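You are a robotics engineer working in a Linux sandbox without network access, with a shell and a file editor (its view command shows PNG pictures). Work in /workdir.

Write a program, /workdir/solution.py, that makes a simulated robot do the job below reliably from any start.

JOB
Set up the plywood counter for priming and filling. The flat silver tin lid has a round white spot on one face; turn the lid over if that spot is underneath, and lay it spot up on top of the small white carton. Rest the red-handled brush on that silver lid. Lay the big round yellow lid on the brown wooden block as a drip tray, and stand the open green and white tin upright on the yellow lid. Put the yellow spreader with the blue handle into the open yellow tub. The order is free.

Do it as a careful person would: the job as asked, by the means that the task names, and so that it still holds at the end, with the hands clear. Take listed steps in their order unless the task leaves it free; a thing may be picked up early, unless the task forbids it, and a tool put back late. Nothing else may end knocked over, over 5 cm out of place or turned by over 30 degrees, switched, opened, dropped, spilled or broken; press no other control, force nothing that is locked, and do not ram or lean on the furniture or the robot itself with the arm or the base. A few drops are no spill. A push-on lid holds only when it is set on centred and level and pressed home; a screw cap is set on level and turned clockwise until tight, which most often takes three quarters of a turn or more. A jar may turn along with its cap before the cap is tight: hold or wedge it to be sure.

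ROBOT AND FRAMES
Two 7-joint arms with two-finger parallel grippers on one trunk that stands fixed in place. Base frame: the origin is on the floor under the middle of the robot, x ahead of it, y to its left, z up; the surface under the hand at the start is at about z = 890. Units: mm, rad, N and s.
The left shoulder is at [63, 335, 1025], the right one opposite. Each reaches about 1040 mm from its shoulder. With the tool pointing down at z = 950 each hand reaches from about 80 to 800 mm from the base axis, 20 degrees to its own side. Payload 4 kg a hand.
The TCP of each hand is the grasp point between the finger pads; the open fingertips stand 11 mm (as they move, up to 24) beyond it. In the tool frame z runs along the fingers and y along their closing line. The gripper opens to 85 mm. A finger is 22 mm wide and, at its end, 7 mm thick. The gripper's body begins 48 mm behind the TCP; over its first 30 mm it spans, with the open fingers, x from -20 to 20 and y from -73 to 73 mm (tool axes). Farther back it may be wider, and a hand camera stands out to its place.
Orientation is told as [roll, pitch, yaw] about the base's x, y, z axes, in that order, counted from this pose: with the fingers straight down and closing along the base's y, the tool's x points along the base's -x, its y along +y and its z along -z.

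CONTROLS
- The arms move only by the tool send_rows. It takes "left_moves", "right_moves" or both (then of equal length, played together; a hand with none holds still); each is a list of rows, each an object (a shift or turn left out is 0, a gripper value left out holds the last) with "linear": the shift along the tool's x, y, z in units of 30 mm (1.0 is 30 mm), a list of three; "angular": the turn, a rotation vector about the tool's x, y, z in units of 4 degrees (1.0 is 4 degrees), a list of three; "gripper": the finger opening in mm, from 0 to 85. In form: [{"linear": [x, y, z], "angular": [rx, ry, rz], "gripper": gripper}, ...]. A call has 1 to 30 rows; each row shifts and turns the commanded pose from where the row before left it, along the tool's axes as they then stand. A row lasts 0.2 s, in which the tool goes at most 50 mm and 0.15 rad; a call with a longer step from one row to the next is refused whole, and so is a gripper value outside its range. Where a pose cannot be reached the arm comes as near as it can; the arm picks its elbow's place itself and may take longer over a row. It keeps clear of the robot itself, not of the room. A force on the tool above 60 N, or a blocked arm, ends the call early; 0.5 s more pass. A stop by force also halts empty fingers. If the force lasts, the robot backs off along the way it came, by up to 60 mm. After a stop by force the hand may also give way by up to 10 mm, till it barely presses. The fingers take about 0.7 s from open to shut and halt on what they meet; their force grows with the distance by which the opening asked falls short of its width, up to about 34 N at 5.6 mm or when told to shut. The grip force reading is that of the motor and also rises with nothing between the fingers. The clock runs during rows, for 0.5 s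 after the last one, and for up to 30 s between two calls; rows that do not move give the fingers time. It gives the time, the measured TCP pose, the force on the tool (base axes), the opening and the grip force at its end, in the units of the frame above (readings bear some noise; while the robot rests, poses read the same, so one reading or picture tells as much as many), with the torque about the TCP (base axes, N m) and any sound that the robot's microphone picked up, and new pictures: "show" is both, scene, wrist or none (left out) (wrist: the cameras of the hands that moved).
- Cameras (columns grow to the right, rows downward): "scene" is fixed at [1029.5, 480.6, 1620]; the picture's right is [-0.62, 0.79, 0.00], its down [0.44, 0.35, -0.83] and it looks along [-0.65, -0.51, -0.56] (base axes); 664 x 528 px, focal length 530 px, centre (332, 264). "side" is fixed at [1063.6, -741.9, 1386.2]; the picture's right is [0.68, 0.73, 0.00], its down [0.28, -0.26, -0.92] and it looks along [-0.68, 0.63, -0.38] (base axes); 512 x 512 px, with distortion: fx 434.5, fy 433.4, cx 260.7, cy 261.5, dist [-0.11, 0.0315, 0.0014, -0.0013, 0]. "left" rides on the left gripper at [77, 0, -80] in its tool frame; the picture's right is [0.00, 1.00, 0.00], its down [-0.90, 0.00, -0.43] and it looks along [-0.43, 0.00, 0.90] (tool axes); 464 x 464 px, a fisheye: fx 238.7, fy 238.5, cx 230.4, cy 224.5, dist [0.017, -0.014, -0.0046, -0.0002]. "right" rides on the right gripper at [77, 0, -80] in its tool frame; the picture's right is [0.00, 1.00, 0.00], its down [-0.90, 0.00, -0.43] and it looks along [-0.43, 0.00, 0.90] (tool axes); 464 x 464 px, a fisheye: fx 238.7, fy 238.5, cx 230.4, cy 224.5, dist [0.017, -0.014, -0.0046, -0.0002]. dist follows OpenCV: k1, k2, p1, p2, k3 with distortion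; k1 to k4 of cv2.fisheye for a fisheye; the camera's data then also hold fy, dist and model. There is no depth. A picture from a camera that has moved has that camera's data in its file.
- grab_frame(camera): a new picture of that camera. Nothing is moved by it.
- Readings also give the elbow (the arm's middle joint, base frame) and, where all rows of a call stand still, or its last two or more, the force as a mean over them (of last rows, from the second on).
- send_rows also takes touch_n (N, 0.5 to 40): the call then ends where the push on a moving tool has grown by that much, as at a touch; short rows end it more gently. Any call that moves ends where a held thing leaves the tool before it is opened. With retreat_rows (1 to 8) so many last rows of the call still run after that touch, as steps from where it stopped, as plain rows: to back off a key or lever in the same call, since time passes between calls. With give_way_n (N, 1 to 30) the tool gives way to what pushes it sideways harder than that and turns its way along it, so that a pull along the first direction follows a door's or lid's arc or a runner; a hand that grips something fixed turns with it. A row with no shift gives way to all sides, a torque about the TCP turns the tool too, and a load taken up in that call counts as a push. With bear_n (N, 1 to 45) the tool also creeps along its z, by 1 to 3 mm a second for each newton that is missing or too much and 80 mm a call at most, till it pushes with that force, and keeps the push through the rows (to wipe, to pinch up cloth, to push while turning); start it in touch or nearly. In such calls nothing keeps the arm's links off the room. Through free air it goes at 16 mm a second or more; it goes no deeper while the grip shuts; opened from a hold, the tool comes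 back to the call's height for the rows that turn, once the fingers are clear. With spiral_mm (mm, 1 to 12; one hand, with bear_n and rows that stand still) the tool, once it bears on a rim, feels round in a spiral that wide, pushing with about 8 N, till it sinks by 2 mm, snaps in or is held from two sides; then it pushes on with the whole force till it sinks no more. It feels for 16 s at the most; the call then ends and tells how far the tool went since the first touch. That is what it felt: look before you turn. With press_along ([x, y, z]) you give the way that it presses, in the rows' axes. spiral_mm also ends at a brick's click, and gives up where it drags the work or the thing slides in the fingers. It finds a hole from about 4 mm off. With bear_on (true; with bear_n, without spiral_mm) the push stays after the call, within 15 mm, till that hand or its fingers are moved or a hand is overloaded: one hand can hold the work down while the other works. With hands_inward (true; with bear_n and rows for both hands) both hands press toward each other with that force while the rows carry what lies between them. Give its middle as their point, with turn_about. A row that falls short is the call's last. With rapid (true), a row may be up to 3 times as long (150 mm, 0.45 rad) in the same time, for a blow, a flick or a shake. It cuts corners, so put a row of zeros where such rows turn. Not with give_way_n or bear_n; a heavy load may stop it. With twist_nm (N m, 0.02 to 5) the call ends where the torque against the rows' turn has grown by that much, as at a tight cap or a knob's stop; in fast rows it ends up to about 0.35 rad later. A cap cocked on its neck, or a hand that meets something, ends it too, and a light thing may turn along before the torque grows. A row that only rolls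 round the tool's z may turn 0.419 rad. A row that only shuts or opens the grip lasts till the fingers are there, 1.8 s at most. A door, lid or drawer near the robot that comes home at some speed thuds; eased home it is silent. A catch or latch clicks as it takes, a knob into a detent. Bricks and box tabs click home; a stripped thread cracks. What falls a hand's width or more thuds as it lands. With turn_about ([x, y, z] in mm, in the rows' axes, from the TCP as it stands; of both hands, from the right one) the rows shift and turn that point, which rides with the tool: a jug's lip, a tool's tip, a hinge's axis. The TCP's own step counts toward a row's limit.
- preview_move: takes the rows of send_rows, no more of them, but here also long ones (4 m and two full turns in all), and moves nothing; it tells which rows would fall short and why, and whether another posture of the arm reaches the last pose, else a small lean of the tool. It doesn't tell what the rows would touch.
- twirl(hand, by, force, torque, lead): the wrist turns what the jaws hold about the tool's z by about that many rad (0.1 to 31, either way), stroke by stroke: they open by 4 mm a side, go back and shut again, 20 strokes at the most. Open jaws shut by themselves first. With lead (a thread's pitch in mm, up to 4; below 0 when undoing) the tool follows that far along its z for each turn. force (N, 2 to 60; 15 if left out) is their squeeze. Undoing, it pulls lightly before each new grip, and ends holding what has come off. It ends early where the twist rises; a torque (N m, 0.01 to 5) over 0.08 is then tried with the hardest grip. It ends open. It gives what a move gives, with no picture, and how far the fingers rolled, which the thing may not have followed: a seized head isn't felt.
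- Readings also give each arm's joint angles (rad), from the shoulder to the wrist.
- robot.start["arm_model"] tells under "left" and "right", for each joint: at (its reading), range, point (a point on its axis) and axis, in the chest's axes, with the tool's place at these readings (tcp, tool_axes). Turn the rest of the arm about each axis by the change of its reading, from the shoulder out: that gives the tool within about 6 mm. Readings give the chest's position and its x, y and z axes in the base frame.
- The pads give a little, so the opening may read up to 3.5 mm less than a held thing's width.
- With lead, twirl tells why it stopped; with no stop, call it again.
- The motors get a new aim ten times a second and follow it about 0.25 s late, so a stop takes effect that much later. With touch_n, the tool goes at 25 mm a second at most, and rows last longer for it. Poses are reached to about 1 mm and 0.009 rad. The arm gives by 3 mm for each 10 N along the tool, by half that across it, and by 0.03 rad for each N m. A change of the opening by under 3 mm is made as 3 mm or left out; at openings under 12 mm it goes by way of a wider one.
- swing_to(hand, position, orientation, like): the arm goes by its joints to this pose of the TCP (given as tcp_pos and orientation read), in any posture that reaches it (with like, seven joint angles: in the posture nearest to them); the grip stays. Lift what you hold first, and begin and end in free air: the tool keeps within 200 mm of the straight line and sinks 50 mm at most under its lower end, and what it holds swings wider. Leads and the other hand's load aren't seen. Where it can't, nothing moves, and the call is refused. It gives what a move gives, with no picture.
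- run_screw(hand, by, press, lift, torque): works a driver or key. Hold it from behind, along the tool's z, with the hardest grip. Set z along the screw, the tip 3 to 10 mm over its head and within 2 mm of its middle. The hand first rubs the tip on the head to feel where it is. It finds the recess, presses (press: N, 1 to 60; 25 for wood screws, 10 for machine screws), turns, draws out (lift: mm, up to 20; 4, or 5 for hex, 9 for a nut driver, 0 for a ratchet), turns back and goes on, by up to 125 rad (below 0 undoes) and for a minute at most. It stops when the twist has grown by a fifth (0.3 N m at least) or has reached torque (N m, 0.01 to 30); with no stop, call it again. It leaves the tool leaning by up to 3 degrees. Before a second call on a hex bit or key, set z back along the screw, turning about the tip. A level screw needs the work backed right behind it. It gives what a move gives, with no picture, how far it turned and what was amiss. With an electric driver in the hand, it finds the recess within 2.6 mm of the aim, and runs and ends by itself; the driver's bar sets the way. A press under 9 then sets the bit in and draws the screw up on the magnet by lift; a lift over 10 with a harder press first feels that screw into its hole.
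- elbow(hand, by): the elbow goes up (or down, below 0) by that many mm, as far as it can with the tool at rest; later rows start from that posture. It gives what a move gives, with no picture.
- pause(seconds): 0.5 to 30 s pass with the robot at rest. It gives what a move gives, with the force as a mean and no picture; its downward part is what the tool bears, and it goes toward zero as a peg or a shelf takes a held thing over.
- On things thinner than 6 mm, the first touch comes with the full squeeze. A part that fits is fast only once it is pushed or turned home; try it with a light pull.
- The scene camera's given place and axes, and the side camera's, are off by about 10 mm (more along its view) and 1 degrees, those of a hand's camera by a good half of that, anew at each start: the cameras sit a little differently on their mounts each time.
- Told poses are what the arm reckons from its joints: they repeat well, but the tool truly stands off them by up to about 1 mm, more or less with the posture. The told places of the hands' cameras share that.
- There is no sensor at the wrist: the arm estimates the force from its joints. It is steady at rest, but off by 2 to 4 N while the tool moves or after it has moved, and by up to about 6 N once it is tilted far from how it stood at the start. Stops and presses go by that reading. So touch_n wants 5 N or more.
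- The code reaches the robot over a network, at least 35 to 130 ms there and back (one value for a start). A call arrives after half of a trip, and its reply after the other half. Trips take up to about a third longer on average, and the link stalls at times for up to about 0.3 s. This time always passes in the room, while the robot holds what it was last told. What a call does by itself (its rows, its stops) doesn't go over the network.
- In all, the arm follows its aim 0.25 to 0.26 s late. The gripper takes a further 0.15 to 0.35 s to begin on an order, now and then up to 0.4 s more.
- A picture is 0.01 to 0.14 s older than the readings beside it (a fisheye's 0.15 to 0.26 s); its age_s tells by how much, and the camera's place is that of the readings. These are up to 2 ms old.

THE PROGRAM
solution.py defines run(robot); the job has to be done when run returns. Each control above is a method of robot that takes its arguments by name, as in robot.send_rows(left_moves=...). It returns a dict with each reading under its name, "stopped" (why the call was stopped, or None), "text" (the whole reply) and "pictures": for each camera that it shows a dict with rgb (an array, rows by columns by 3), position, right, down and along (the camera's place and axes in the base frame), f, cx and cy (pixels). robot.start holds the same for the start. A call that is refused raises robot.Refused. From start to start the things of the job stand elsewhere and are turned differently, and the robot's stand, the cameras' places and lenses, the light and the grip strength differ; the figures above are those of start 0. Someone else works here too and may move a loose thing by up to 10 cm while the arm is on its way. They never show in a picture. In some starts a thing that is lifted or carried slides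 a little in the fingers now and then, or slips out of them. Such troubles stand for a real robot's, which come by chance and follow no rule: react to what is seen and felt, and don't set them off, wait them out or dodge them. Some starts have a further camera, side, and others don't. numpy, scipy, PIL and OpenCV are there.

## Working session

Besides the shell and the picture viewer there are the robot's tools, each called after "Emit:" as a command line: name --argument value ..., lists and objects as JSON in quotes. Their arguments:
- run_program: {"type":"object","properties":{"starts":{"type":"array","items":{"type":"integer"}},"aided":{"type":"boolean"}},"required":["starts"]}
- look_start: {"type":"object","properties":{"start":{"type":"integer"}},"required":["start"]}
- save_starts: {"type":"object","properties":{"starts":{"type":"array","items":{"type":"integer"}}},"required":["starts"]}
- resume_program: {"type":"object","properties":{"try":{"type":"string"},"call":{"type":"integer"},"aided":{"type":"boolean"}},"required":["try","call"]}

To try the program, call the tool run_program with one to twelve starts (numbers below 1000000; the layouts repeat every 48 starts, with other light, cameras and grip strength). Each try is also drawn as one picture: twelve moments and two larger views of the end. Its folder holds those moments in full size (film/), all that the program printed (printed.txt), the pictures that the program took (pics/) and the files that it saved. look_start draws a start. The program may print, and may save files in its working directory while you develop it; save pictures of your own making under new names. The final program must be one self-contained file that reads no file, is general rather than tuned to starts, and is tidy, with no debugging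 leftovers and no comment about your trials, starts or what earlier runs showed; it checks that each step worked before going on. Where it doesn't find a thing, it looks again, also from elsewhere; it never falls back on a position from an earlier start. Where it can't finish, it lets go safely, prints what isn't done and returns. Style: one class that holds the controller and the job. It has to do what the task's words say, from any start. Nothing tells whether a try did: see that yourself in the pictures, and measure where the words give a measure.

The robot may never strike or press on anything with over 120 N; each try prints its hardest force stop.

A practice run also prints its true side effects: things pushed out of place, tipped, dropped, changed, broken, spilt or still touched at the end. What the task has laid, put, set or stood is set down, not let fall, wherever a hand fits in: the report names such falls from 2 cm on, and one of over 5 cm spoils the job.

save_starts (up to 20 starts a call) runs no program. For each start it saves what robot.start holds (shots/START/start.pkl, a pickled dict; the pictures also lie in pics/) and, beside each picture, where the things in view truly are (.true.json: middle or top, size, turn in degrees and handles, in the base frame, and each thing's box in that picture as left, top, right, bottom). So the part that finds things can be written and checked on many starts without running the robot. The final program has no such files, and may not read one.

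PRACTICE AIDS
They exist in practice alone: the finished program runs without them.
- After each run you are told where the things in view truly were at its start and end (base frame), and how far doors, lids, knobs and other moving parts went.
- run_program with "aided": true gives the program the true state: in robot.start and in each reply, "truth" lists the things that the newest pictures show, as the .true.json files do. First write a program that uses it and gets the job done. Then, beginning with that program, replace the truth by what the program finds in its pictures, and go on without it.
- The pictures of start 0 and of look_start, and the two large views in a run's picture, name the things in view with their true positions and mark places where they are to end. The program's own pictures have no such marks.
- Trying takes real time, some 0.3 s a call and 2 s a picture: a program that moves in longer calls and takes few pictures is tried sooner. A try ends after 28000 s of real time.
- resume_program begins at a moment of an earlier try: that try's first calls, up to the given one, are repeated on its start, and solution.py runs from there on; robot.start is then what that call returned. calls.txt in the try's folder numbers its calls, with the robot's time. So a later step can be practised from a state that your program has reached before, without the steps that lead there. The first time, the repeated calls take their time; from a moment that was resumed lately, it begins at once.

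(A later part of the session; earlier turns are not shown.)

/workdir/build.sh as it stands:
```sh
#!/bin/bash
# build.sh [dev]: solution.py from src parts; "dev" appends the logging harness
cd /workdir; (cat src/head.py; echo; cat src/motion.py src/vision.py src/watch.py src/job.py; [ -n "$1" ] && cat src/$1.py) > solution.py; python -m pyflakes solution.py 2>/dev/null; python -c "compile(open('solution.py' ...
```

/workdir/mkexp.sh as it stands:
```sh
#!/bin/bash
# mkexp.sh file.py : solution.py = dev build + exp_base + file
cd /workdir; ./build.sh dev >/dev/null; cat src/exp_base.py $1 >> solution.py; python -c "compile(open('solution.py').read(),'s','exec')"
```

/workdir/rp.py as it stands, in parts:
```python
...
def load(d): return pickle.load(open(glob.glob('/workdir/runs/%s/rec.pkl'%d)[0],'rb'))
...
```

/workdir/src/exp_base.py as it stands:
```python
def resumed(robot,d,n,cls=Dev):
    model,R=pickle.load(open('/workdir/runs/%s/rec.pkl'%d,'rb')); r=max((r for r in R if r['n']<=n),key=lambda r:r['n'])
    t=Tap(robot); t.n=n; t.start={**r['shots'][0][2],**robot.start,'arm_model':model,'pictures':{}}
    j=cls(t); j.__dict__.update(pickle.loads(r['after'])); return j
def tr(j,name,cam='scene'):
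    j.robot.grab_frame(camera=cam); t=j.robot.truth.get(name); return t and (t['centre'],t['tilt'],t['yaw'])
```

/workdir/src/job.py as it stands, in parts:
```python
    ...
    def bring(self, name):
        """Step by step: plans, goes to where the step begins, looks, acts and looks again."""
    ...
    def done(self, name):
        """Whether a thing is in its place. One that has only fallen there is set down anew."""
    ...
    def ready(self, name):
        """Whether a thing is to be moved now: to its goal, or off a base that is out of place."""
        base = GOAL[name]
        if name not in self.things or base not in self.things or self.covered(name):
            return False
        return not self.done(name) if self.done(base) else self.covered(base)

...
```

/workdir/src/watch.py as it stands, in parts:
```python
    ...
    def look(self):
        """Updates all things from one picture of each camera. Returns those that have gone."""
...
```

```bash
cd /workdir && cat src/job.py
```

```text
    # ------------------------------------------------------- plans for the job

    def grips(self, name):
        """The ways to hold a thing: a cost and the tool's pose in the thing's frame."""
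        radius, _, height = SIZE[name]
        width = WIDTH[name]
        if name in LIDS:
            position = (BITE - radius - self.tip(width), 0, height / 2 + 1)
            return [(0, self.pose(position, self.aim(0, 0, roll))) for roll in (90, 270)]
        result = []
        for dip in (35, 45, 58, 70, 80, 90, 100, 110, 122, 135, 145):
            for roll in (0, 180):
                axes = self.aim(0, dip, roll)
                if name == "tin":
                    lean = abs(axes[0, 2])
                    wall = np.array([0, radius - 2.5 - 2 * lean, height - max(9, 19 - 20 * lean)])
                    result.append((((dip - 90) / 35) ** 2, self.pose(wall - 4 * axes[:, 2], axes)))
                else:
                    result.append((((dip - 90) / 55) ** 2,
                                   self.on_corner(np.array([GRIP_AT[name], 0, -0.5]), axes, width)))
        return result

    def pick_paths(self, name, pose, grip):
        """Costs and paths that come down to this grip on a thing at this pose, and lift it."""
        pivot = self.flat((GRIP_AT.get(name, 0), 0, 0))
        for turn in range(0, 360, 20) if name == "tin" else (0, -15, 15, -30, 30):
            tool = pose @ pivot @ self.flat((0, 0, 0), turn) @ np.linalg.inv(pivot) @ grip
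            above = self.shifted(tool, 45 * UP)
            yield 0 if name == "tin" else (turn / 17) ** 2, [above, tool, above]

    def scoop_paths(self, name, pose, grip):
        """The same for a lid's overhanging rim. A tool that dips pinches the rim askew and
        raises it until the lid lies along the pads."""
        radius, _, height = SIZE[name]
        for heading in range(0, 360, 10):
            bitten = pose[:3, 3] - (radius - BITE) * self.towards(heading)
            if bitten[2] < TOP + 60 and self.inside(bitten) > -5:
                continue
            far = self.flat(pose[:3, 3] + radius * self.towards(heading), heading)
            for dip in (0, 20, 32, 45):
                axes = self.turn("y", dip)
                tool = self.pose((0, 0, 0), axes) @ self.flat((radius, 0, 0)) @ grip
                askew = axes[:, 2] * ((BITE * axes[0, 2] + height) / axes[0, 0] - height) / 2
                arc = [far @ self.shifted(tool, (1 - share) ** 2 * askew
                                          + self.turn("y", share * dip) @ (-2 * radius, 0, 0))
                       for share in (0, 0.33, 0.67, 1)]
                yield (dip / 27) ** 2, [self.shifted(arc[0], -40 * arc[0][:3, 2]), *arc,
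                                 self.shifted(arc[-1], 30 * UP)]

    def plan_pick(self, hand, name, places):
        """The best grip at one of the numbered places (cost, pose), counting the way on from there."""
        grips, paths = self.grips(name), self.scoop_paths if name in LIDS else self.pick_paths
        options = [(cost + toll + extra, path, SimpleNamespace(kind=kind, place=index))
                   for kind, (cost, grip) in enumerate(grips)
                   for index, (toll, place) in places.items() for extra, path in paths(name, place, grip)]
        below = [other for other in self.things if self.top_of(other)[2] < self.at(name)[2] + 5]
        touch = [name] if name in LIDS else [name, "counter", *below]
        onward = {}
        while True:
            plan = self.choose(hand, [(cost + onward.get(note.kind, 0), path, note)
                                      for cost, path, note in options], GAPE[name], touch)
            if plan is None:
                return None
            plan.hold = np.linalg.inv(grips[plan.note.kind][1])
            if name == "silver lid" and not self.spot_up:
                plan.hold = plan.hold @ self.pose(SIZE[name][2] * UP, self.turn("x", 180))
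            if plan.note.kind in onward:
                return plan
            ending = self.plan_place(hand, name, plan.hold, plan.joints)
            onward[plan.note.kind] = max(ending.cost - 3, 0) if ending else np.inf
            if onward[plan.note.kind] < 0.7:
                return plan

    def goal_poses(self, name):
        """Costs and poses at which a thing is where the job wants it."""
        length, _, height = SIZE[name]
        base = GOAL[name]
        centre = self.at(base).copy()
        if name == "tin":
            centre[:2] += (0.4 * (self.at("block") - centre) + 22 * self.high_side)[:2]
        for heading in range(0, 360, 15):
            frame = self.flat(centre, heading)
            if name == "spreader":
                for slope, ahead in ((35, 63), (42, 58), (48, 56), (55, 42), (55, 28)):
                    axes = self.turn("y", slope)
                    yield ((slope - 35) / 7,
                           frame @ self.pose((ahead, 0, 7) - axes @ (length, 0, height / 2), axes))
            else:
                middle = 8 if name == "brush" else 0
                for back in (0, 12, 24, 44) if name == "tin" else (0,):
                    pose = frame @ self.flat((-middle - back, 0, SIZE[base][2]))
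                    if np.hypot(*(pose[:3, 3] - self.at(base))[:2]) < 31:
                        yield back / 8, pose

    def free_poses(self, name):
        """Costs and poses at which a thing can lie free on the counter within easy reach."""
        points = self.grid(TOP, 40.0).reshape(-1, 3)
        points = points[self.on_counter(points, SIZE[name][0] + 20)]
        gaps = self.distance(points + 5 * UP, self.solids([name, "counter"])) - SIZE[name][0]
        costs = np.linalg.norm(points[:, :2] - (430, self.at(GOAL[name])[1] / 3), axis=1) / 100
        costs += np.clip(40 - gaps, 0, None) / 20 + 100 * (gaps < 0)
        for index in np.argsort(costs)[:8]:
            for heading in range(0, 360, 30) if gaps[index] > 0 else ():
                yield costs[index] + self.random.random(), self.flat(points[index], heading)

    def lid_paths(self, name, target, hold):
        """The far rim is set down first; the near one then slides off the sloping finger."""
        radius, opening = SIZE[name][0], RELEASE[name]
        grip = np.linalg.inv(hold)
        frame = self.flat(target[:3, 3], self.bearing(target[:3, :3] @ grip[:3, 2]))
        level = np.linalg.inv(frame) @ target @ grip
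        least = np.degrees(np.arcsin(((opening - WIDTH[name]) / 2 + 8) / (2 * radius - BITE)))
        for slope in (least, least + 7, least + 14):
            down = (frame @ self.pose((radius, 0, 2), self.turn("y", slope))
                    @ self.flat((-radius, 0, 0)) @ level)
            for toll, dips in ((0, (38, 48)), (2.5, (max(28, slope + 10),) * 2)):
                under, out = (frame @ self.on_corner(np.array([bite - radius, 0, 2.5]),
                                                     self.turn("y", dip) @ level[:3, :3], opening)
                              for bite, dip in zip((BITE - 5, -25), dips))
                yield (toll + (slope - least) / 7, [self.shifted(down, (15 + 0.37 * radius) * UP),
                                                    down, under, out, self.shifted(out, 70 * UP)])

    def tub_paths(self, target, hold):
        """The blade goes in first. A steeper way in takes less reach."""
        blade = self.flat((SIZE["spreader"][0], 0, 0))
        inward = (self.at("tub") - (target @ blade)[:3, 3]) * (0.6, 0.6, 0)
        down = target @ np.linalg.inv(hold)
        for steeper in (0, 18, 36):
            entry = self.shifted(target @ blade @ self.pose((0, 0, 0), self.turn("y", steeper)),
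                                 inward + 200 * UP) @ np.linalg.inv(hold @ blade)
            yield steeper / 30, [entry, down, *self.between(down, entry, (0.33, 0.67, 1))]

    def plan_place(self, hand, name, hold, joints, aside=False):
        """The best way to set a thing down at its goal or, failing that, on the counter."""
        aside = aside or not self.done(GOAL[name])
        options, base = [], "counter" if aside else GOAL[name]
        for cost, target in self.free_poses(name) if aside else self.goal_poses(name):
            down = target @ np.linalg.inv(hold)
            above = self.shifted(down, 40 * UP)
            paths = (self.lid_paths(name, target, hold) if name in LIDS else
                     self.tub_paths(target, hold) if base == "tub" else [(0, [above, down, above])])
            options += [(cost + extra + 10 * aside, path, SimpleNamespace(place=target, aside=aside))
                        for extra, path in paths]
        touch = [name] if base == "tub" else [name, base]
        plan = self.choose(hand, options, RELEASE[name], touch, joints)
        return plan if plan or aside else self.plan_place(hand, name, hold, joints, True)

    def slide_map(self, name):
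        """Places for a lid, the present one first, and the costs of the free legs between them."""
        radius, inset = SIZE[name][0], 0.4 * SIZE[name][0]
        solids, cells = self.solids([name, "counter"]), self.grid(TOP + 4)
        room = self.distance(cells, solids) - radius
        steps = inset + np.arange(0, 800, 35.0)
        nodes = self.apply(self.counter.frame, np.array(
            [(x, -y, 0) for x in steps for y in steps if max(x, y) > radius]))
        nodes = np.vstack([self.at(name), nodes[self.distance(nodes + 4 * UP, solids) > radius + 3]])
        lengths = np.linalg.norm(nodes[:, None] - nodes, axis=2)
        first, last = np.nonzero((lengths > 0) & (lengths < 330))
        ways = (np.linspace(nodes[first], nodes[last], 30) - cells[0, 0])[..., :2]
        gaps = ndimage.map_coordinates(room, ways.T / 4, order=1, mode="nearest")
        tolls = 1 + (np.clip(20 - gaps, 0, None) ** 2).mean(1) / 30
        costs = np.zeros_like(lengths)
        costs[first, last] = ((0.7 + tolls * lengths[first, last] / 300)
                              * (gaps.min(1) > np.minimum(gaps[:, 0] - 1.5, 2)))
        return nodes, costs

    def fingertips(self, points):
        """Costs and paths that bring the shut fingertips down, through the points and up again."""
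        path = [points[0] + 45 * UP, *points, points[-1] + 45 * UP]
        for dip in (90, 75, 62, 50, 40):
            for heading in range(0, 360, 15):
                tip = self.on_corner(5 * UP, self.aim(heading, dip, 180), 0)
                yield ((90 - dip) / 35) ** 2, [self.shifted(tip, point) for point in path]

    def plan_slide(self, hand, name, legs):
        """The best way to press on a thing with shut fingers and slide it along one of the legs."""
        options = []
        for cost, end in legs:
            ahead = self.towards(self.bearing(end - self.at(name)))
            wide = name in LIDS and self.inside(end) > 60 and self.tilt(name) < 5
            for lead in (0, 30) if wide else (0,):
                points = np.linspace(self.top_of(name), end + SIZE[name][2] * UP, 4) + lead * ahead
                options += [(cost + lead / 30 + extra, path, end)
                            for extra, path in self.fingertips(points)]
        return self.choose(hand, options, 0, [name])

    def plan_nudge(self, hand, name, prop):
        """The best way to push a lid by its raised rim off the thing that props it up."""
        downhill = self.towards(self.bearing(self.things[name][:3, 2]))
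        level = np.array([*self.at(name)[:2], self.top_of(prop)[2] - 1.5])
        clear = self.distance(self.at(name), [self.thing_solid(prop)])
        points = [level - back * downhill for back in (SIZE[name][0] + 24, clear)]
        end = self.at(name) + (SIZE[name][0] + 8 - clear) * downhill
        return self.choose(hand, [(cost, path, end) for cost, path in self.fingertips(points)],
                           0, [name, prop])

    def slide_towards(self, name, nodes, costs, targets):
        """A plan for the next leg to the nearest target: the best leg, else any that gains."""
        rest = dijkstra(costs.T, indices=targets, min_only=True)
        ends = np.flatnonzero((costs[0] > 0) & (rest < rest[0] - 0.05))
        ends = ends[np.argsort((costs[0] + rest)[ends])]
        short = ends[np.linalg.norm(nodes[ends] - nodes[0], axis=1) < 100]
        for group in (ends[:1], [*ends[1:30:5], *short[:6]]):
            legs = [(costs[0, end] + rest[end] - rest[0], nodes[end]) for end in group]
            plan = self.either_hand(self.plan_slide, name, legs)
            if plan:
                return plan
        return None

    def slide_free(self, name, reach):
        """A plan for the next leg to some free place within this distance of the robot."""
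        nodes, costs = self.slide_map(name)
        free = ((self.distance(nodes + 4 * UP, self.solids([name, "counter"])) > SIZE[name][0] + 15)
                & (np.hypot(*nodes[:, :2].T) < reach) & self.on_counter(nodes, SIZE[name][0]))
        return self.slide_towards(name, nodes, costs, np.flatnonzero(free)) if free.any() else None

    def either_hand(self, planner, *arguments):
        """The better of the two hands' plans."""
        plans = [planner(hand, *arguments) for hand in HANDS]
        return min(filter(None, plans), key=lambda plan: plan.cost, default=None)

    def props_of(self, name):
        """The low things on which a lid lies with its rim up."""
        if name not in self.things or not 5 < self.tilt(name) < 40:
            return []
        return [prop for prop in ("block", "yellow lid")
                if prop != name and prop in self.things and self.top_of(prop)[2] < TOP + 40
                and 0 < self.distance(self.at(name), [self.thing_solid(prop)]) < SIZE[name][0] + 3]

    def next_step(self, name):
        """What to do next to bring a thing to its goal: an action, what it acts on, its plan."""
        for hand in HANDS:
            if self.held[hand]:
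                return self.place, name, self.plan_place(hand, name, self.held[hand].hold, self.joints(hand))
        raised = self.at(name)[2] > TOP + 60
        if raised or name not in LIDS:
            plan = self.either_hand(self.plan_pick, name, {0: (0, self.things[name])})
            if plan or raised or name == "tin":
                return self.pick, name, plan
            return self.slide, name, self.slide_free(name, 650)
        for prop in self.props_of("silver lid"):
            return self.nudge, "silver lid", self.either_hand(self.plan_nudge, "silver lid", prop)
        nodes, costs = self.slide_map(name)
        totals = dijkstra(costs, indices=0)
        at_edge = np.flatnonzero(np.isfinite(totals) & (self.inside(nodes) < 0.65 * SIZE[name][0]))
        places = {node: (totals[node] + 2 * (node > 0), self.flat(nodes[node])) for node in at_edge
                  if node or self.tilt(name) < 5}
        plan = self.either_hand(self.plan_pick, name, places)
        if plan is None or plan.note.place == 0:
            return self.pick, name, plan
        return self.slide, name, self.slide_towards(name, nodes, costs, [plan.note.place])

    # ------------------------------------------------------------ doing the job

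    def slide(self, name, plan):
        hand, (above, start, *_, clear) = plan.hand, plan.poses
        way = (plan.note - self.at(name)) * (1, 1, 0)
        touched = (self.move(hand, [above, self.shifted(start, 6 * UP)])
                   and not self.move(hand, [self.shifted(start, -25 * UP)], step=3, touch_n=6))
        tool = self.tool(hand)
        if touched:
            self.move(hand, [self.shifted(tool, way * (1 + 2 / np.linalg.norm(way)))],
                      step=3 if self.tilt(name) > 5 else 10, bear_n=6, press_along=(-tool[2, :3]).tolist())
            middle = self.at(name) + (self.tool(hand) - tool)[:3, 3]
            self.things[name] = self.flat((*middle[:2], TOP), self.heading(name))
        self.move(hand, [self.pose((*self.tool(hand)[:2, 3], clear[2, 3]), clear[:3, :3])])
        return touched

    def nudge(self, name, plan):
        hand, (above, start, end, clear) = plan.hand, plan.poses
        pushed = self.reach_gently(hand, above, start) < 6 and self.move(hand, [end], step=3)
        if pushed:
            self.things[name] = self.flat((*plan.note[:2], TOP))
        self.move(hand, [self.pose((*self.tool(hand)[:2, 3], clear[2, 3]), clear[:3, :3])])
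        return pushed

    def reach_gently(self, hand, start, end):
        """Goes straight from start to end, by touch on the last 45 mm. Returns what is left."""
        share = max(0, 1 - 45 / np.linalg.norm((end - start)[:3, 3]))
        self.move(hand, [start, *self.between(start, end, [share])], step=15)
        for push in (6, 8, 8):
            if 4 < self.miss(hand, end) < 60:
                self.move(hand, [end], step=3, touch_n=push)
        return self.miss(hand, end)

    def pick(self, name, plan):
        hand, (start, grip, *arc, lifted) = plan.hand, plan.poses
        if self.reach_gently(hand, start, grip) < 12:
            self.jaws(hand, 0)
            self.handled.add(name)
            if self.move(hand, arc, step=6) and -5 < self.width(hand) - WIDTH[name] < 8:
                width = self.width(hand)
                self.move(hand, [lifted], step=10)
                if self.width(hand) > np.clip(width - 2, EMPTY, 6.2) and self.miss(hand, lifted) < 10:
                    self.held[hand] = SimpleNamespace(name=name, hold=plan.hold)
                    return True
            if self.width(hand) > EMPTY:
                self.move(hand, [grip], step=3, touch_n=6)
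            self.jaws(hand, plan.width)
        self.move(hand, [start], step=10)
        return False

    def place(self, name, plan):
        hand, (above, down, *leaving) = plan.hand, plan.poses
        early = 12 if name in LIDS else 35
        if self.reach_gently(hand, above, down) > early or not self.still_holds(hand):
            self.move(hand, [above], step=10)
            return False
        self.jaws(hand, plan.width)
        self.held[hand], self.things[name] = None, plan.note.place
        self.fallen.discard(name)
        return self.move(hand, leaving, step=8)

    def go_to(self, plan):
        """Gets the other arm out of the way, and this one to where its plan begins."""
        self.park(self.other(plan.hand))
        if not self.held[plan.hand]:
            self.jaws(plan.hand, plan.width)
        return self.travel(plan)

    def let_go(self, hand):
        """Sets down what the hand still holds, on a free place or else straight below."""
        load = self.held[hand]
        if self.still_holds(hand):
            plan = self.plan_place(hand, load.name, load.hold, self.joints(hand), aside=True)
            if plan and self.go_to(plan):
                self.place(load.name, plan)
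        if self.held[hand]:
            tool = self.tool(hand)
            if self.still_holds(hand):
                self.move(hand, [self.shifted(tool, (TOP - tool[2, 3]) * UP)], step=5, touch_n=6)
            self.jaws(hand, RELEASE[load.name])
            self.move(hand, [self.shifted(self.tool(hand), -50 * tool[:3, 2])], step=10)
            self.held[hand] = None
            self.things.pop(load.name)
            self.fallen.add(load.name)

    def still_there(self, names, hand):
        """Looks, and tells whether these things are still found and the hand has kept its load."""
        return not set(names) & set(self.look()) and self.still_holds(hand)

    def amend(self, plan, anchor, things, hold):
        """Lets a plan follow small changes of the thing it goes to, and of the load, since they
        stood as given. False if anything has moved too far for that."""
        load = self.held[plan.hand]
        slip = hold @ np.linalg.inv(load.hold) if load else np.eye(4)
        if anchor in GRIP_AT:
            change = self.things[anchor] @ np.linalg.inv(things[anchor])
        else:
            change = self.pose(self.at(anchor) - things[anchor][:3, 3])
        poses = [change @ pose @ slip for pose in plan.poses]
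        shifts = [self.at(name) - pose[:3, 3] for name, pose in things.items()
                  if not load or name != load.name]
        if (np.linalg.norm(shifts, axis=1).max() > 15
                or np.abs(np.subtract(poses, plan.poses) * (200, 200, 200, 1)).max() > 15):
            return False
        plan.poses = poses
        return True

    def bring(self, name):
        """Step by step: plans, goes to where the step begins, looks, acts and looks again."""
        picks = 0
        for _ in range(14):
            action, subject, plan = self.next_step(name)
            picks += action == self.pick
            if plan is None or picks > 4:
                break
            load, needed = self.held[plan.hand], (subject, GOAL[name])
            before = dict(self.things), load and load.hold
            if not (self.go_to(plan) and self.still_there(needed, plan.hand)):
                break
            if not self.amend(plan, GOAL[name] if load else subject, *before):
                continue
            if not action(subject, plan):
                break
            if action != self.pick and not self.still_there(needed, plan.hand):
                break
            if action == self.place and not (plan.note.aside and self.ready(name)):
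                return self.done(name)
        for hand in HANDS:
            if self.held[hand]:
                self.let_go(hand)
        return False

    def done(self, name):
        """Whether a thing is in its place. One that has only fallen there is set down anew."""
        if name not in GOAL:
            return True
        if name == "spreader":
            return (name in self.things and "tub" in self.things
                    and np.hypot(*(self.at(name) - self.at("tub"))[:2]) < SIZE["tub"][0] - 15)
        return (self.rests_on(name, GOAL[name], 50 if name == "yellow lid" else 35)
                and self.tilt(name) < 12 and (name in LIDS or name not in self.fallen)
                and (name != "silver lid" or self.spot_up))

    def ready(self, name):
        """Whether a thing is to be moved now: to its goal, or off a base that is out of place."""
        base = GOAL[name]
        if name not in self.things or base not in self.things or self.covered(name):
            return False
        return not self.done(name) if self.done(base) else self.covered(base)

    def work(self):
        attempts = dict.fromkeys(GOAL, 0)
        while True:
            self.search()
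            worked = None
            while worked is not False:
                waiting = [name for name in GOAL if self.ready(name) and attempts[name] < 9]
                if not waiting:
                    break
                name = min(waiting, key=attempts.get)
                attempts[name] += 1
                worked = self.bring(name)
            if worked is None:
                break
        for name, base in GOAL.items():
            missing = [thing for thing in (name, base) if thing not in self.things]
            if not self.done(name):
                print(f"Not done: the {name} is not in its place at the {base}."
                      + "".join(f" The {thing} was not found on the counter." for thing in missing))


def run(robot):
    CounterJob(robot).work()
```

```bash
cd /workdir && cat src/vision.py src/exp_base.py src/dev.py
```

```text
    # ---------------------------------------------------------------- pictures

    def make_view(self, camera, picture):
        """A picture with its camera's pose and lens, and a mask of what the robot leaves free."""
        axes = np.column_stack([picture[key] for key in ("right", "down", "along")])
        view = SimpleNamespace(
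            camera=camera, frame=self.pose(picture["position"], axes), rgb=picture["rgb"],
            focal=np.array([picture["f"], picture.get("fy", picture["f"])]),
            centre=np.array([picture["cx"], picture["cy"]]),
            dist=picture.get("dist", np.zeros(5)), fisheye=picture.get("model") == "fisheye")
        lit = (cv2.blur(view.rgb, (9, 9)).max(2) > 10).astype(np.uint8)
        view.free = cv2.erode(lit, np.ones((17, 17)))
        for hand in HANDS:
            balls = self.arm_balls(hand, self.joints(hand), self.tool(hand))
            local = self.apply(np.linalg.inv(self.eye(view)), balls[:, :3])
            sizes = view.focal[0] * (1.2 * balls[:, 3] + 6) / np.linalg.norm(local, axis=1)
            for pixel, size, depth in zip(self.project(view, balls[:, :3]), sizes, local[:, 2]):
                if depth > 20 and np.abs(pixel).max() < 2000:
                    cv2.circle(view.free, pixel.astype(int).tolist(), int(size), 0, -1)
        if camera in HANDS:
            palm = self.project(view, self.apply(self.tool(camera), np.array([[28.0, 0, -52]])))
            view.free[int(palm[0, 1]):] = 0
        return view

    def eye(self, view):
        return view.frame @ self.mounts[view.camera]

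    def project(self, view, points):
        frame = self.eye(view)
        local = (points - frame[:3, 3]) @ frame[:3, :3]
        plane, k = local[..., :2] / np.maximum(local[..., 2:], 1e-3), view.dist
        square = (plane ** 2).sum(-1, keepdims=True) + 1e-12
        if view.fisheye:
            angle = np.arctan(np.sqrt(square))
            plane = plane * angle / np.sqrt(square) * np.polyval([*k[::-1], 1], angle ** 2)
        else:
            skew = np.array([k[3], k[2]])
            plane = (plane * (np.polyval([k[4], k[1], k[0], 1], square) + 2 * plane @ skew[:, None])
                     + square * skew)
        return np.where(square < (6 if view.fisheye else 1.5), view.centre + view.focal * plane, -1e4)

    @staticmethod
    def sample(image, pixels, blend=cv2.INTER_NEAREST):
        spots = pixels.reshape(-1, pixels.shape[-2], 2).astype(np.float32)
        return cv2.remap(image, spots, None, blend).reshape(pixels.shape[:-1] + image.shape[2:])

    @staticmethod
    def grid(height, step=4.0):
        """Points on a level plane over the whole counter, with x along the first axis."""
        x, y = np.mgrid[80:1320:step, -660:620:step]
        return np.stack([x, y, np.full_like(x, height)], -1)

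    @staticmethod
    def tones(view):
        """Log brightness and the two log colour ratios of each pixel."""
        logs = np.log(cv2.GaussianBlur(view.rgb.astype(np.float32), (0, 0), 1.0) + 8)
        return np.dstack([logs.mean(2), logs[..., 0] - logs[..., 1], logs[..., 1] - logs[..., 2]])

    def balance(self, views):
        """Takes the bare counter, which fills most of these views, as each camera's white."""
        points = self.grid(TOP, 10.0)[30:90, 25:100]
        for camera in self.mounts:
            found = []
            for view in (view for view in views if view.camera == camera):
                pixels = self.project(view, points)
                found.append(self.sample(self.tones(view), pixels)[self.sample(view.free, pixels) > 0])
            found = np.vstack(found)
            usual = np.median(found, 0)
            self.white[camera] = np.median(found[np.abs(found - usual).max(1) < 0.15], 0)

    def develop(self, view):
        """Gives each pixel its share of each colour, and a shade in which edges show."""
        tones = self.tones(view) - self.white[view.camera]
        near = np.array([(np.hypot(tones[..., 1] - a, tones[..., 2] - b) + 1e-3) ** -3
                         for a, b in COLOURS.values()], np.float32)
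        view.masks = dict(zip(COLOURS, near / near.sum(0)))
        pale, lit = view.masks["pale"], tones[..., 0] > -0.8
        cool = np.clip((-tones[..., 1] - tones[..., 2] - 0.018) / 0.032, 0, 1)
        view.masks.update(wood=pale * lit * (1 - cool), grey=pale * lit * cool, dark=pale * ~lit,
                          bare=pale * lit * np.maximum(1 - cool, tones[..., 0] > -0.25))
        mix = np.array([[1, 1, 1], [2, -1, -1], [1, 1, -2]]) / np.array([[1], [3], [3]])
        linear = np.exp(tones @ mix)
        view.shades = (linear @ np.array([[0.33, 1.5, 0], [0.33, -1.5, 1.5], [0.33, 0, -1.5]])
                       ).astype(np.float32)
        return view

    def shows(self, view, pixels, colours):
        return sum(self.sample(view.masks[colour], pixels) for colour in colours.split())

    def hidden(self, view, points, skip):
        """Which points the robot, the picture's border or another thing hides from this view."""
        way = self.eye(view)[:3, 3] - points
        rays = points[..., None, :] + way[..., None, :] * np.geomspace(5, 330, 16)[:, None]
        solids = [self.solid(pose, SIZE[name], 0 if name in ROUND else None)
                  for name, pose in self.things.items() if name not in skip]
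        return ((self.distance(rays, solids).min(-1) < 0)
                | (self.sample(view.free, self.project(view, points)) == 0))

    # ------------------------------------------------------------------ shapes

    def corners(self, shape):
        *outline, low, high = shape
        if len(outline) == 2:
            return np.vstack([self.ring(outline[0], low, 48), self.ring(outline[1], high, 48)])
        return np.array([(x, side * half, z) for x, half in (outline[:2], outline[2:])
                         for side in (1, -1) for z in (low, high)], float)

    def silhouette(self, view, shape, pose, count=48):
        """Points round a part's outline in its own frame, their pixels and outward normals."""
        corners = self.corners(shape)
        local = self.apply(np.linalg.inv(self.eye(view)) @ pose, corners)
        plane = (local[:, :2] / np.maximum(local[:, 2:], 10)).astype(np.float32)
        hull = cv2.convexHull(plane, returnPoints=False)[:, 0]
        loop = corners[np.append(hull, hull[0])]
        run = np.append(0, np.cumsum(np.linalg.norm(np.diff(loop, axis=0), axis=1)))
        places = (np.arange(count) + 0.5) * run[-1] / count + np.array([[0], [-2], [2]])
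        points = np.stack([np.interp(places, run, part, period=run[-1]) for part in loop.T], -1)
        pixels, before, after = self.project(view, self.apply(pose, points))
        normals = (after - before)[:, ::-1] * (1, -1)
        return points[0], pixels, normals / (np.linalg.norm(normals, axis=1, keepdims=True) + 1e-9)

    def edges(self, name, pose, view, reach):
        """Where a thing's outline really runs in a view, within reach pixels of where it should."""
        found = []
        steps = np.arange(-reach - 3, reach + 3.1, 0.5)
        for colours, shape in PARTS[name]:
            points, pixels, normals = self.silhouette(view, shape, pose)
            lines = pixels[:, None] + steps[:, None] * normals[:, None]
            inward = ndimage.uniform_filter1d(self.shows(view, lines, colours), 5, 1)
            left, right = (self.sample(view.shades, lines + normals[:, None, ::-1] * side, cv2.INTER_LINEAR)
                           for side in ((1, -1), (-1, 1)))
            shades = (left + right) / 2
            slope = np.linalg.norm(shades[:, 8:-4] - shades[:, 4:-8], axis=2)
            slope = slope / (slope + 2 * np.linalg.norm((left - right)[:, 6:-6], axis=2) + 0.06)
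            match = inward[:, 2:-10] * (0.35 + 0.65 * slope) - inward[:, 10:-2] * (0.35 - 0.35 * slope)
            best = np.argmax(match * (1 - 0.2 * (steps[6:-6] / reach) ** 2), 1)
            rows = np.arange(len(best))
            seen = (~self.hidden(view, self.apply(pose, points), [name])
                    & (self.sample(view.free, lines[:, [0, -1]]).min(1) > 0))
            if name == "counter":
                seen &= (points[:, 0] < 1) | (points[:, 1] > 439)
            spacing = np.minimum(np.linalg.norm(pixels - np.roll(pixels, 1, 0), axis=1), 8) / 8
            found.append(np.column_stack([points, lines[rows, best + 6], normals,
                                          np.clip(match[rows, best], 0, 1), spacing])[seen])
        found = np.vstack(found)
        return SimpleNamespace(name=name, view=view, points=found[:, :3], pixels=found[:, 3:5],
                               normals=found[:, 5:7], match=found[:, 7], weight=found[:, 8])

    def nudged(self, pose, change):
        """The pose moved by three shifts and three turns (degrees) along its own axes."""
        return pose @ self.pose(change[:3], Rotation.from_rotvec(change[3:], True).as_matrix())

    def fit(self, poses, views, play, calibrate=False, reaches=(9, 5, 3)):
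        """Moves the things, and with calibrate the cameras too, until their outlines match."""
        names, cameras = list(poses), list(self.mounts) if calibrate else []
        scale = np.array([play] * len(names) + [
            np.array([5, 5, 7, 0.6, 0.6, 0.6]) * (1 if camera in HANDS else 2) for camera in cameras])
        values = np.zeros(scale.size)

        def placed(values):
            changes = values.reshape(-1, 6) * scale
            for camera, change in zip(cameras, changes[len(names):]):
                self.mounts[camera] = self.nudged(np.eye(4), change)
            return {name: self.nudged(poses[name], change) for name, change in zip(names, changes)}

        def misses(values):
            now = placed(values)
            return np.concatenate([[]] + [
                ((self.project(edge.view, self.apply(now[edge.name], edge.points)) - edge.pixels)
                 * edge.normals).sum(1) for edge in edges])

        for reach in reaches:
            now = placed(values)
            edges = [self.edges(name, now[name], view, reach) for name in names for view in views]
            trust = np.concatenate([edge.weight * np.clip(edge.match - 0.25, 0, 1) for edge in edges])
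            miss = misses(values)
            slopes = np.column_stack([(misses(values + step) - miss) / 1e-3
                                      for step in 1e-3 * np.eye(len(values))])
            change = np.zeros_like(values)
            for softness in (reach, reach / 2, reach / 3, reach / 3):
                weights = trust / (1 + ((miss + slopes @ change) / softness) ** 2)
                change = -np.linalg.solve(slopes.T * weights @ slopes + np.eye(len(values)),
                                          slopes.T * weights @ miss + values)
            values = values + change
        return placed(values)

    def agreement(self, name, pose, views):
        """How well a thing's outline shows at this pose (0 to 1), and how much of it is in view."""
        edges = [self.edges(name, pose, view, 1.5) for view in views]
        seen = sum(edge.weight.sum() for edge in edges)
        return sum(edge.weight @ edge.match for edge in edges) / (seen + 1), seen

    # ----------------------------------------------------------------- finding

    def plan_view(self, views, height, colours):
        """For each point of a level plane, the share of the views in which it has one of these
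        colours, and the edge that they agree on, as a complex number of twice its angle."""
        points, total, weights = self.grid(height), 0.0, 0.1
        for view in views:
            pixels, way = self.project(view, points), self.eye(view)[:3, 3] - points
            weight = self.sample(view.free, pixels) * np.clip(way[..., 2], 0, None) / np.linalg.norm(way, axis=-1)
            along, across = np.gradient(self.sample(view.shades, pixels, cv2.INTER_LINEAR), axis=(0, 1))
            slope = (along + 1j * across) ** 2
            edge = slope.sum(-1) / (np.abs(slope).sum(-1) + 0.001)
            total = total + weight * np.array([self.shows(view, pixels, colours), edge.real, edge.imag])
            weights = weights + weight
        return (total / weights).astype(np.float32)

    def stencils(self, shape, heading):
        """Filters for a plan view: a part's top against a band round it, and its edges."""
        outline = self.corners(shape) @ self.turn("z", heading).T / 4 + 31
        inner = np.zeros((63, 63), np.uint8)
        cv2.fillConvexPoly(inner, cv2.convexHull((16 * outline[:, 1::-1]).astype(np.int32)), 1, shift=4)
        depth = ndimage.distance_transform_edt(inner) - ndimage.distance_transform_edt(1 - inner)
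        plus, minus, rim = (depth > 0) & (depth < 7), (depth < 0) & (depth > -4), np.abs(depth) < 1.5
        along, across = np.gradient(ndimage.gaussian_filter(depth, 1.5))
        edge = rim * np.exp(2j * np.arctan2(across, along)) * 1.5 / rim.sum()
        return np.array([plus / plus.sum() - minus / minus.sum(), edge.real, edge.imag], np.float32)

    def guesses(self, name, views, height, count=4):
        """The likeliest free poses of a thing that lies level at this height."""
        headings = [0] if name in ROUND else np.arange(0, 360 if len(PARTS[name]) > 1 else 180, 10)
        scores = 0.0
        for colours, shape in PARTS[name]:
            plan = self.plan_view(views, height + shape[-1], colours)
            scores += np.array([sum(map(cv2.filter2D, plan, [-1] * 3, self.stencils(shape, heading)))
                                for heading in headings])
        points, best = self.grid(height), scores.max(0)
        peaks = (best == ndimage.maximum_filter(best, 7)) & (best > 0.15) & self.on_counter(points, -5)
        order = np.argsort(-best[peaks])[:5 * count]
        poses = [self.flat(point, headings[turn]) for point, turn
                 in zip(points[peaks][order], scores.argmax(0)[peaks][order])]
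        return [pose for pose in poses if self.room_for(name, pose) > -25][:count]

    def room_for(self, name, pose):
        """The gap between a thing at this pose and the others; below zero where they overlap."""
        middle = UP * SIZE[name][2] / 2
        corners = np.vstack([self.corners(shape) for _, shape in PARTS[name]]) - middle
        points = np.vstack([middle + share * corners for share in (0.2, 0.6, 1)])
        solids = [self.solid(self.things[other] @ self.flat(-100 * UP),
                             np.add(SIZE[other], 100 * UP), 0 if other in ROUND else None)
                  for other in self.things if other != name and self.at(other)[2] < pose[2, 3] + 12
                  and (name in GRIP_AT or other not in GRIP_AT)]
        return self.distance(self.apply(pose, points), solids).min()

    def find_counter(self, views):
        """Finds the counter's near, left and right edges as steps in the share of warm colours."""
        points, warm = self.grid(TOP), self.plan_view(views, TOP, "wood brown yellow red")[0]
        x, y = points[:, 0, 0], points[0, :, 1]
        rise = ndimage.gaussian_filter1d(np.median(warm[:, np.abs(y) < 300], 1), 2, order=1)
        near = x[np.argmax(rise * (x < 600))]
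        rise = ndimage.gaussian_filter1d(np.median(warm[(x > near) & (x < near + 800)], 0), 2, order=1)
        left, right = y[np.argmin(rise * (y > 200))], y[np.argmax(rise * (y < -200))]
        pose = self.fit({"counter": self.flat((near, left - 440, TOP))}, views,
                        (20, 20, 0.1, 0.01, 0.01, 3))["counter"]
        self.counter = SimpleNamespace(frame=pose @ self.flat((0, 440, 0)), span=left - right)

    def on_counter(self, points, margin):
        local = (points - self.counter.frame[:3, 3]) @ self.counter.frame[:3, :3]
        return ((self.inside(points) > margin) & (local[..., 0] < DEPTH - margin)
                & (-local[..., 1] < self.counter.span - margin))

    def find_clutter(self, views):
        """Boxes round whatever else covers the counter in all views."""
        heights = np.array([12, 45, 90, 150, 220, 300, 400])
        points = np.array([self.grid(TOP + height, 10.0) for height in heights[:-1]])
        bare = seen = 0.0
        for view in views:
            free = view.free.copy()
            for name, pose in self.things.items():
                for _, shape in PARTS[name]:
                    outline = self.silhouette(view, shape, pose)[1]
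                    outline = outline[outline[:, 0] > -1e3].astype(np.int32)
                    if len(outline):
                        cv2.fillConvexPoly(free, cv2.convexHull(outline), 0)
            pixels = self.project(view, points)
            weight = self.sample(cv2.erode(free, np.ones((7, 7))), pixels)
            bare, seen = bare + weight * self.shows(view, pixels, "bare"), seen + weight
        filled = np.logical_and.accumulate(bare <= 0.25 * seen) & (seen[0] > 3)
        tops = heights[filled.sum(0)] * self.on_counter(points[0], 15)
        labels, count = ndimage.label(ndimage.binary_opening(tops > heights[0], np.ones((3, 3))))
        self.clutter = []
        for cells in (labels == label + 1 for label in range(count)):
            middle, size, heading = cv2.minAreaRect(points[0, cells, :2].astype(np.float32))
            size = (size[0] / 2 + 10, size[1] / 2 + 10, np.percentile(tops[cells], 70))
            self.clutter.append(self.solid(self.flat((*middle, TOP), heading), size))

def resumed(robot,d,n,cls=Dev):
    model,R=pickle.load(open('/workdir/runs/%s/rec.pkl'%d,'rb')); r=max((r for r in R if r['n']<=n),key=lambda r:r['n'])
    t=Tap(robot); t.n=n; t.start={**r['shots'][0][2],**robot.start,'arm_model':model,'pictures':{}}
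    j=cls(t); j.__dict__.update(pickle.loads(r['after'])); return j
def tr(j,name,cam='scene'):
    j.robot.grab_frame(camera=cam); t=j.robot.truth.get(name); return t and (t['centre'],t['tilt'],t['yaw'])


# ------------------------------------------------------------------ dev harness (not in the final file)
import pickle,time
NAMES={'primer tin lid':'silver lid','downlight box':'carton','filler tub lid':'yellow lid','oak worktop offcut':'block','primer tin':'tin','plastic spreader':'spreader','yellow filler tub':'tub','paint brush':'brush'}
class Tap:
    def __init__(s,robot): s.r=robot; s.start=robot.start; s.Refused=robot.Refused; s.n=0; s.truth={}; s.log=open('log.txt','w')
    def __getattr__(s,name):
        def call(**a):
            try: o=getattr(s.r,name)(**a)
            except s.Refused as e: s.n+=1; print('REFUSED',name,str(e)[:150]); print(s.n,'REFUSED',name,e,file=s.log); raise
            s.n+=1
            for t in o.get('truth') or []:
                if t['name'] in NAMES: s.truth[NAMES[t['name']]]=t
            if name=='grab_frame': s.pic=s.n
            elif name!='pause':
                h=a.get('hand') or [k[:-6] for k in a if k.endswith('_moves')][0]
                print(s.n,'%.0f'%o['t'],h[0],name[:5],[k for k in a if k.endswith('_n')],o[h+'_tcp_pos'],'F',o[h+'_contact_force'],'w',o[h+'_width'],'q',np.round(o[h+'_joint angles'],2).tolist(),'dq %.2f'%np.abs(np.array(a['like'])-o[h+'_joint angles']).max() if 'like' in a else '',(o['stopped'] or '')[:120],o.get('sound') or '',file=s.log,flush=True)
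                if o['stopped'] and 'touch_n' not in a: print('STOP',s.n,o['stopped'][:100])
            return o
        return call
class Dev(CounterJob):
    def __init__(s,r): super().__init__(r); s.rec=[]; s.shots=[]
    def say(s,*a): print(s.robot.n,*a,file=s.robot.log,flush=True)
    def make_view(s,c,p):
        s.shots.append((c,{**p,'rgb':cv2.imencode('.png',p['rgb'])[1]},{k:v for k,v in s.now.items() if k not in('pictures','truth','text')})); return super().make_view(c,p)
    def state(s): return pickle.dumps({k:getattr(s,k) for k in ('held','rest','things','clutter','counter','mounts','white','spot_up','missing','handled','fallen','high_side')})
    def watched(s,kind,f,*a):
        s.shots=[]; s.robot.truth={}; before=s.state(); old=dict(s.things); r=f(*a); T=dict(s.robot.truth); out=[]; bad=[]
        s.rec.append(dict(kind=kind,n=s.robot.n,before=before,after=s.state(),shots=s.shots,truth=T))
        for n,p in s.things.items():
            c=s.apply(p,np.array([[0,0,16.5 if n=='yellow lid' else SIZE[n][2]/2]]))[0]
            e=np.linalg.norm(c-T[n]['centre']) if n in T else -1
            if n in old and np.linalg.norm((p-old[n])[:3,3])>25 and not any(l and l.name==n for l in s.held.values()): bad.append('%s moved %d'%(n,np.linalg.norm((p-old[n])[:3,3])))
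            out.append('%s(%d,%d,%d)%.2f/%d e%.0f'%(n[:3],*p[:3,3],*s.agreement(n,p,s.views),e))
            if e>8 and not (n=='spreader' and s.done(n)): bad.append('%s err %.0f'%(n,e))
        s.say(kind,' '.join(out),'spot',s.spot_up,'high',s.high_side[:2].round(1).tolist(),'gone',r,'truth',[(n[:3],t['centre'],t['tilt']) for n,t in T.items() if n in GOAL])
        if bad or r: print('[%d'%s.robot.n,kind,*bad,'gone %s]'%r if r else ']',end=' ')
        return r
    def look(s): return s.watched('look',super().look)
    def survey(s,shift): print('|',end=' '); return s.watched('survey',super().survey,shift)
    def act(s,a,f,n,p):
        d=np.degrees(np.arcsin(-p.poses[1][2,2])); s.say('ACT',a,n,p.hand,p.cost,d); k=s.robot.n; r=f(n,p)
        print('%s%s-%s%d@%d%s%s'%(a,n[:2],p.hand[0],round(d),k,'ASIDE' if a=='P' and p.note.aside else '','' if r else '!FAIL'),end=' '); return r
    def slide(s,n,p): return s.act('s',super().slide,n,p)
    def nudge(s,n,p): return s.act('n',super().nudge,n,p)
    def pick(s,n,p): return s.act('G',super().pick,n,p)
    def place(s,n,p): return s.act('P',super().place,n,p)
    def go_to(s,p):
        r=super().go_to(p)
        if not r: print('NOROUTE@%d'%s.robot.n if s.still_holds(p.hand) else 'LOST@%d'%s.robot.n,end=' ')
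        return r
    def next_step(s,n):
        r=super().next_step(n)
        if r[2] is None: print('NOPLAN-%s-%s@%d'%(r[0].__name__,r[1][:2],s.robot.n),end=' ')
        return r
def run(robot):
    j=Dev(Tap(robot)); t=time.process_time()
    try: j.work()
    finally: pickle.dump((robot.start['arm_model'],j.rec),open('rec.pkl','wb')); print('cpu %.0f'%(time.process_time()-t))
```

```bash
cd /workdir && cat > e1.py <<'EOF'
CASES=(('030_start283',98),('030_start274',131),('030_start244',104))
def run(robot):
    d,n=KEY(robot)
    j=resumed(robot,d,n); j.look(); print('high',j.high_side,j.fallen,tr(j,'yellow lid'))
    if j.ready('tin'): print(j.bring('tin'))
    print('high',j.high_side,j.fallen,tr(j,'yellow lid'),tr(j,'tin'),j.done('tin'))
    if j.ready('tin'): print(j.bring('tin')); print('high',j.high_side,j.fallen,tr(j,'yellow lid'),tr(j,'tin'),j.done('tin'))
def KEY(robot):
    for d,n in CASES:
        m,R=pickle.load(open('/workdir/runs/%s/rec.pkl'%d,'rb')); r=max((r for r in R if r['n']<=n),key=lambda r:r['n'])
        if np.abs(np.subtract(r['shots'][0][2]['left_tcp_pos'],robot.start['left_tcp_pos'])).max()<3 and np.abs(np.subtract(r['shots'][0][2]['right_tcp_pos'],robot.start['right_tcp_pos'])).max()<3: return d,n
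EOF
./mkexp.sh e1.py; for s in 283:98 274:131 244:104; do grep -n "^${s#*:} " runs/030_start${s%:*}/log.txt | cut -c1-400; sed -n "${s#*:},+1p" runs/030_start${s%:*}/calls.txt | cut -c1-200; done
```

```text
63:98 look tub(475,-344,890)0.59/73 e0 blo(728,57,889)0.66/89 e1 yel(735,64,916)0.56/119 e2 tin(595,253,889)0.58/113 e2 car(495,74,890)0.54/76 e1 sil(579,141,890)0.52/30 e1 spr(688,-405,889)0.64/48 e1 bru(272,-340,889)0.59/51 e2 spot False [-0.009999999776482582, -0.009999999776482582, -0.0, -0.009999999776482582, -0.4099999964237213, -0.029999999329447746, -0.029999999329447746, -0.03999999910593
98 201.9 s grab_frame
99 205.2 s send_rows
86:131 look tub(850,-420,890)0.60/107 e4 blo(981,92,889)0.60/65 e3 yel(975,91,916)0.64/86 e3 tin(982,100,937)0.57/128 e1 car(761,118,890)0.39/42 e3 sil(784,-13,890)0.36/39 e3 spr(750,-155,889)0.69/45 e3 bru(511,-321,889)0.65/54 e6 spot False [-0.0, -0.009999999776482582, 0.0, -0.029999999329447746, -0.0, -0.0, -0.0, -0.0, -0.0, -0.009999999776482582] gone [] truth [('sil', [785.0, -10.0, 894.0], 1
131 220.3 s grab_frame
132 226.6 s send_rows
62:104 look tub(571,-347,890)0.64/103 e-1 blo(731,60,890)0.69/82 e-1 yel(737,63,916)0.57/126 e-1 tin(827,287,889)0.60/123 e-1 car(444,203,890)0.48/80 e-1 sil(370,103,889)0.46/34 e-1 spr(689,-133,889)0.66/99 e-1 bru(327,-386,890)0.55/42 e-1 spot False [-0.009999999776482582, -0.009999999776482582, -0.009999999776482582, -0.009999999776482582, -0.07000000029802322, 0.009999999776482582, -0.019999999
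104 180.1 s grab_frame
105 182.0 s send_rows
```

Emit:
resume_program --try "030_start283" --call 98 --aided true

```text
start 283: the program ran to its end; ended at 253 s after 46 calls; force stops 0; side effects: none; picture: runs/031_start283/film.png
truly, at the start (base frame, mm): primer tin lid middle [581.0, 141.0, 894.0], turned 162.0 degrees; downlight box middle [497.0, 75.0, 945.0], turned 137.0 degrees; filler tub lid middle [310.0, -100.0, 906.0], turned -90.0 degrees; oak worktop offcut middle [728.0, 56.0, 903.0], turned 169.0 degrees; primer tin middle [595.0, 251.0, 925.0], turned 109.0 degrees; plastic spreader middle [688.0, -405.0, 898.0], turned 136.0 degrees; yellow filler tub middle [475.0, -344.0, 979.0], turned 103.0 degrees; paint brush middle [274.0, -340.0, 896.0], turned -83.0 degrees
truly, at the end (base frame, mm): primer tin lid middle [581.0, 141.0, 894.0], turned 162.0 degrees; downlight box middle [497.0, 75.0, 945.0], turned 137.0 degrees; filler tub lid middle [734.0, 62.0, 933.0], turned -56.0 degrees; oak worktop offcut middle [728.0, 56.0, 903.0], turned 169.0 degrees; primer tin middle [710.0, 55.0, 973.0], turned 45.0 degrees; plastic spreader middle [688.0, -405.0, 898.0], turned 136.0 degrees; yellow filler tub middle [475.0, -344.0, 979.0], turned 103.0 degrees; paint brush middle [274.0, -340.0, 896.0], turned -83.0 degrees; tape measure middle [850.0, -203.0, 907.0], turned -90.0 degrees
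high [-0.92748224 -0.37386722  0.        ] set() ([736.0, 63.0, 933.0], 7, -56.0)
Gti-l80@119 Pti-l80@133 True
high [-0.93525728 -0.35396867  0.        ] set() ([734.0, 62.0, 933.0], 0, -56.0) ([710.0, 55.0, 973.0], 0, 45.0) True
```

Emit:
resume_program --try "030_start274" --call 131 --aided true

```text
start 274: the program ran to its end; ended at 268 s after 40 calls; force stops 0; side effects: none; picture: runs/032_start274/film.png
truly, at the start (base frame, mm): primer tin lid middle [785.0, -10.0, 894.0], turned 10.0 degrees; downlight box middle [762.0, 122.0, 945.0], turned 10.0 degrees; filler tub lid middle [510.0, -100.0, 906.0], turned -90.0 degrees; oak worktop offcut middle [979.0, 94.0, 903.0], turned -174.0 degrees; primer tin middle [792.0, 294.0, 925.0], turned -63.0 degrees; plastic spreader middle [748.0, -153.0, 898.0], turned -133.0 degrees; yellow filler tub middle [849.0, -417.0, 979.0], turned -116.0 degrees; paint brush middle [510.0, -316.0, 896.0], turned -103.0 degrees
truly, at the end (base frame, mm): primer tin lid middle [785.0, -10.0, 894.0], turned 10.0 degrees; downlight box middle [762.0, 122.0, 945.0], turned 10.0 degrees; filler tub lid middle [968.0, 89.0, 934.0], turned -28.0 degrees; oak worktop offcut middle [979.0, 94.0, 903.0], turned -174.0 degrees; primer tin middle [994.0, 112.0, 969.0], turned -83.0 degrees; plastic spreader middle [748.0, -153.0, 898.0], turned -133.0 degrees; yellow filler tub middle [849.0, -417.0, 979.0], turned -116.0 degrees; paint brush middle [510.0, -316.0, 896.0], turned -103.0 degrees; tape measure middle [1050.0, -203.0, 907.0], turned -90.0 degrees
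truly, parts that move: peninsula top drawer slides from 0 (shut) to 410 (open) mm: 0 at the start, 0 to 0 on the way, 0 at the end; peninsula middle drawer slides from 0 (shut) to 410 (open) mm: 0 at the start, 0 to 0 on the way, 0 at the end
high [-0.60930402 -0.7929367   0.        ] {'tin'} ([973.0, 94.0, 934.0], 8, -26.0)
Gti-l35@148!FAIL False
high [-0.62173953 -0.78322408  0.        ] {'tin'} ([972.0, 94.0, 934.0], 8, -27.0) ([992.0, 110.0, 971.0], 8, -80.0) False
STOP 166 stopped in row 5 (left hand): the arm was blocked; the commanded pose is now the measured one
Gti-l35@162!FAIL False
high [-0.66191034 -0.74958302  0.        ] {'tin'} ([968.0, 89.0, 934.0], 8, -28.0) ([994.0, 112.0, 969.0], 8, -83.0) False
```

Emit:
resume_program --try "030_start244" --call 104 --aided true

```text
start 244: the program ran to its end; ended at 219 s after 42 calls; force stops 0; side effects: none; picture: runs/033_start244/film.png
truly, at the start (base frame, mm): primer tin lid middle [368.0, 94.0, 905.0], turned -35.0 degrees; downlight box middle [444.0, 204.0, 945.0], turned -34.0 degrees; filler tub lid middle [360.0, -51.0, 907.0], turned -90.0 degrees; oak worktop offcut middle [730.0, 60.0, 903.0], turned -2.0 degrees; primer tin middle [827.0, 287.0, 925.0], turned 31.0 degrees; plastic spreader middle [688.0, -133.0, 898.0], turned 27.0 degrees; yellow filler tub middle [568.0, -346.0, 979.0], turned -119.0 degrees; paint brush middle [324.0, -385.0, 896.0], turned 42.0 degrees
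truly, at the end (base frame, mm): 
truly, parts that move: peninsula top drawer slides from 0 (shut) to 410 (open) mm: 0 at the start, 0 to 0 on the way, 0 at the end
high [-0.40966     0.91223828  0.        ] set() None
Gti-l70@123 Pti-l70@135 True
high [-0.5723618  0.8200012  0.       ] set() None None True
```

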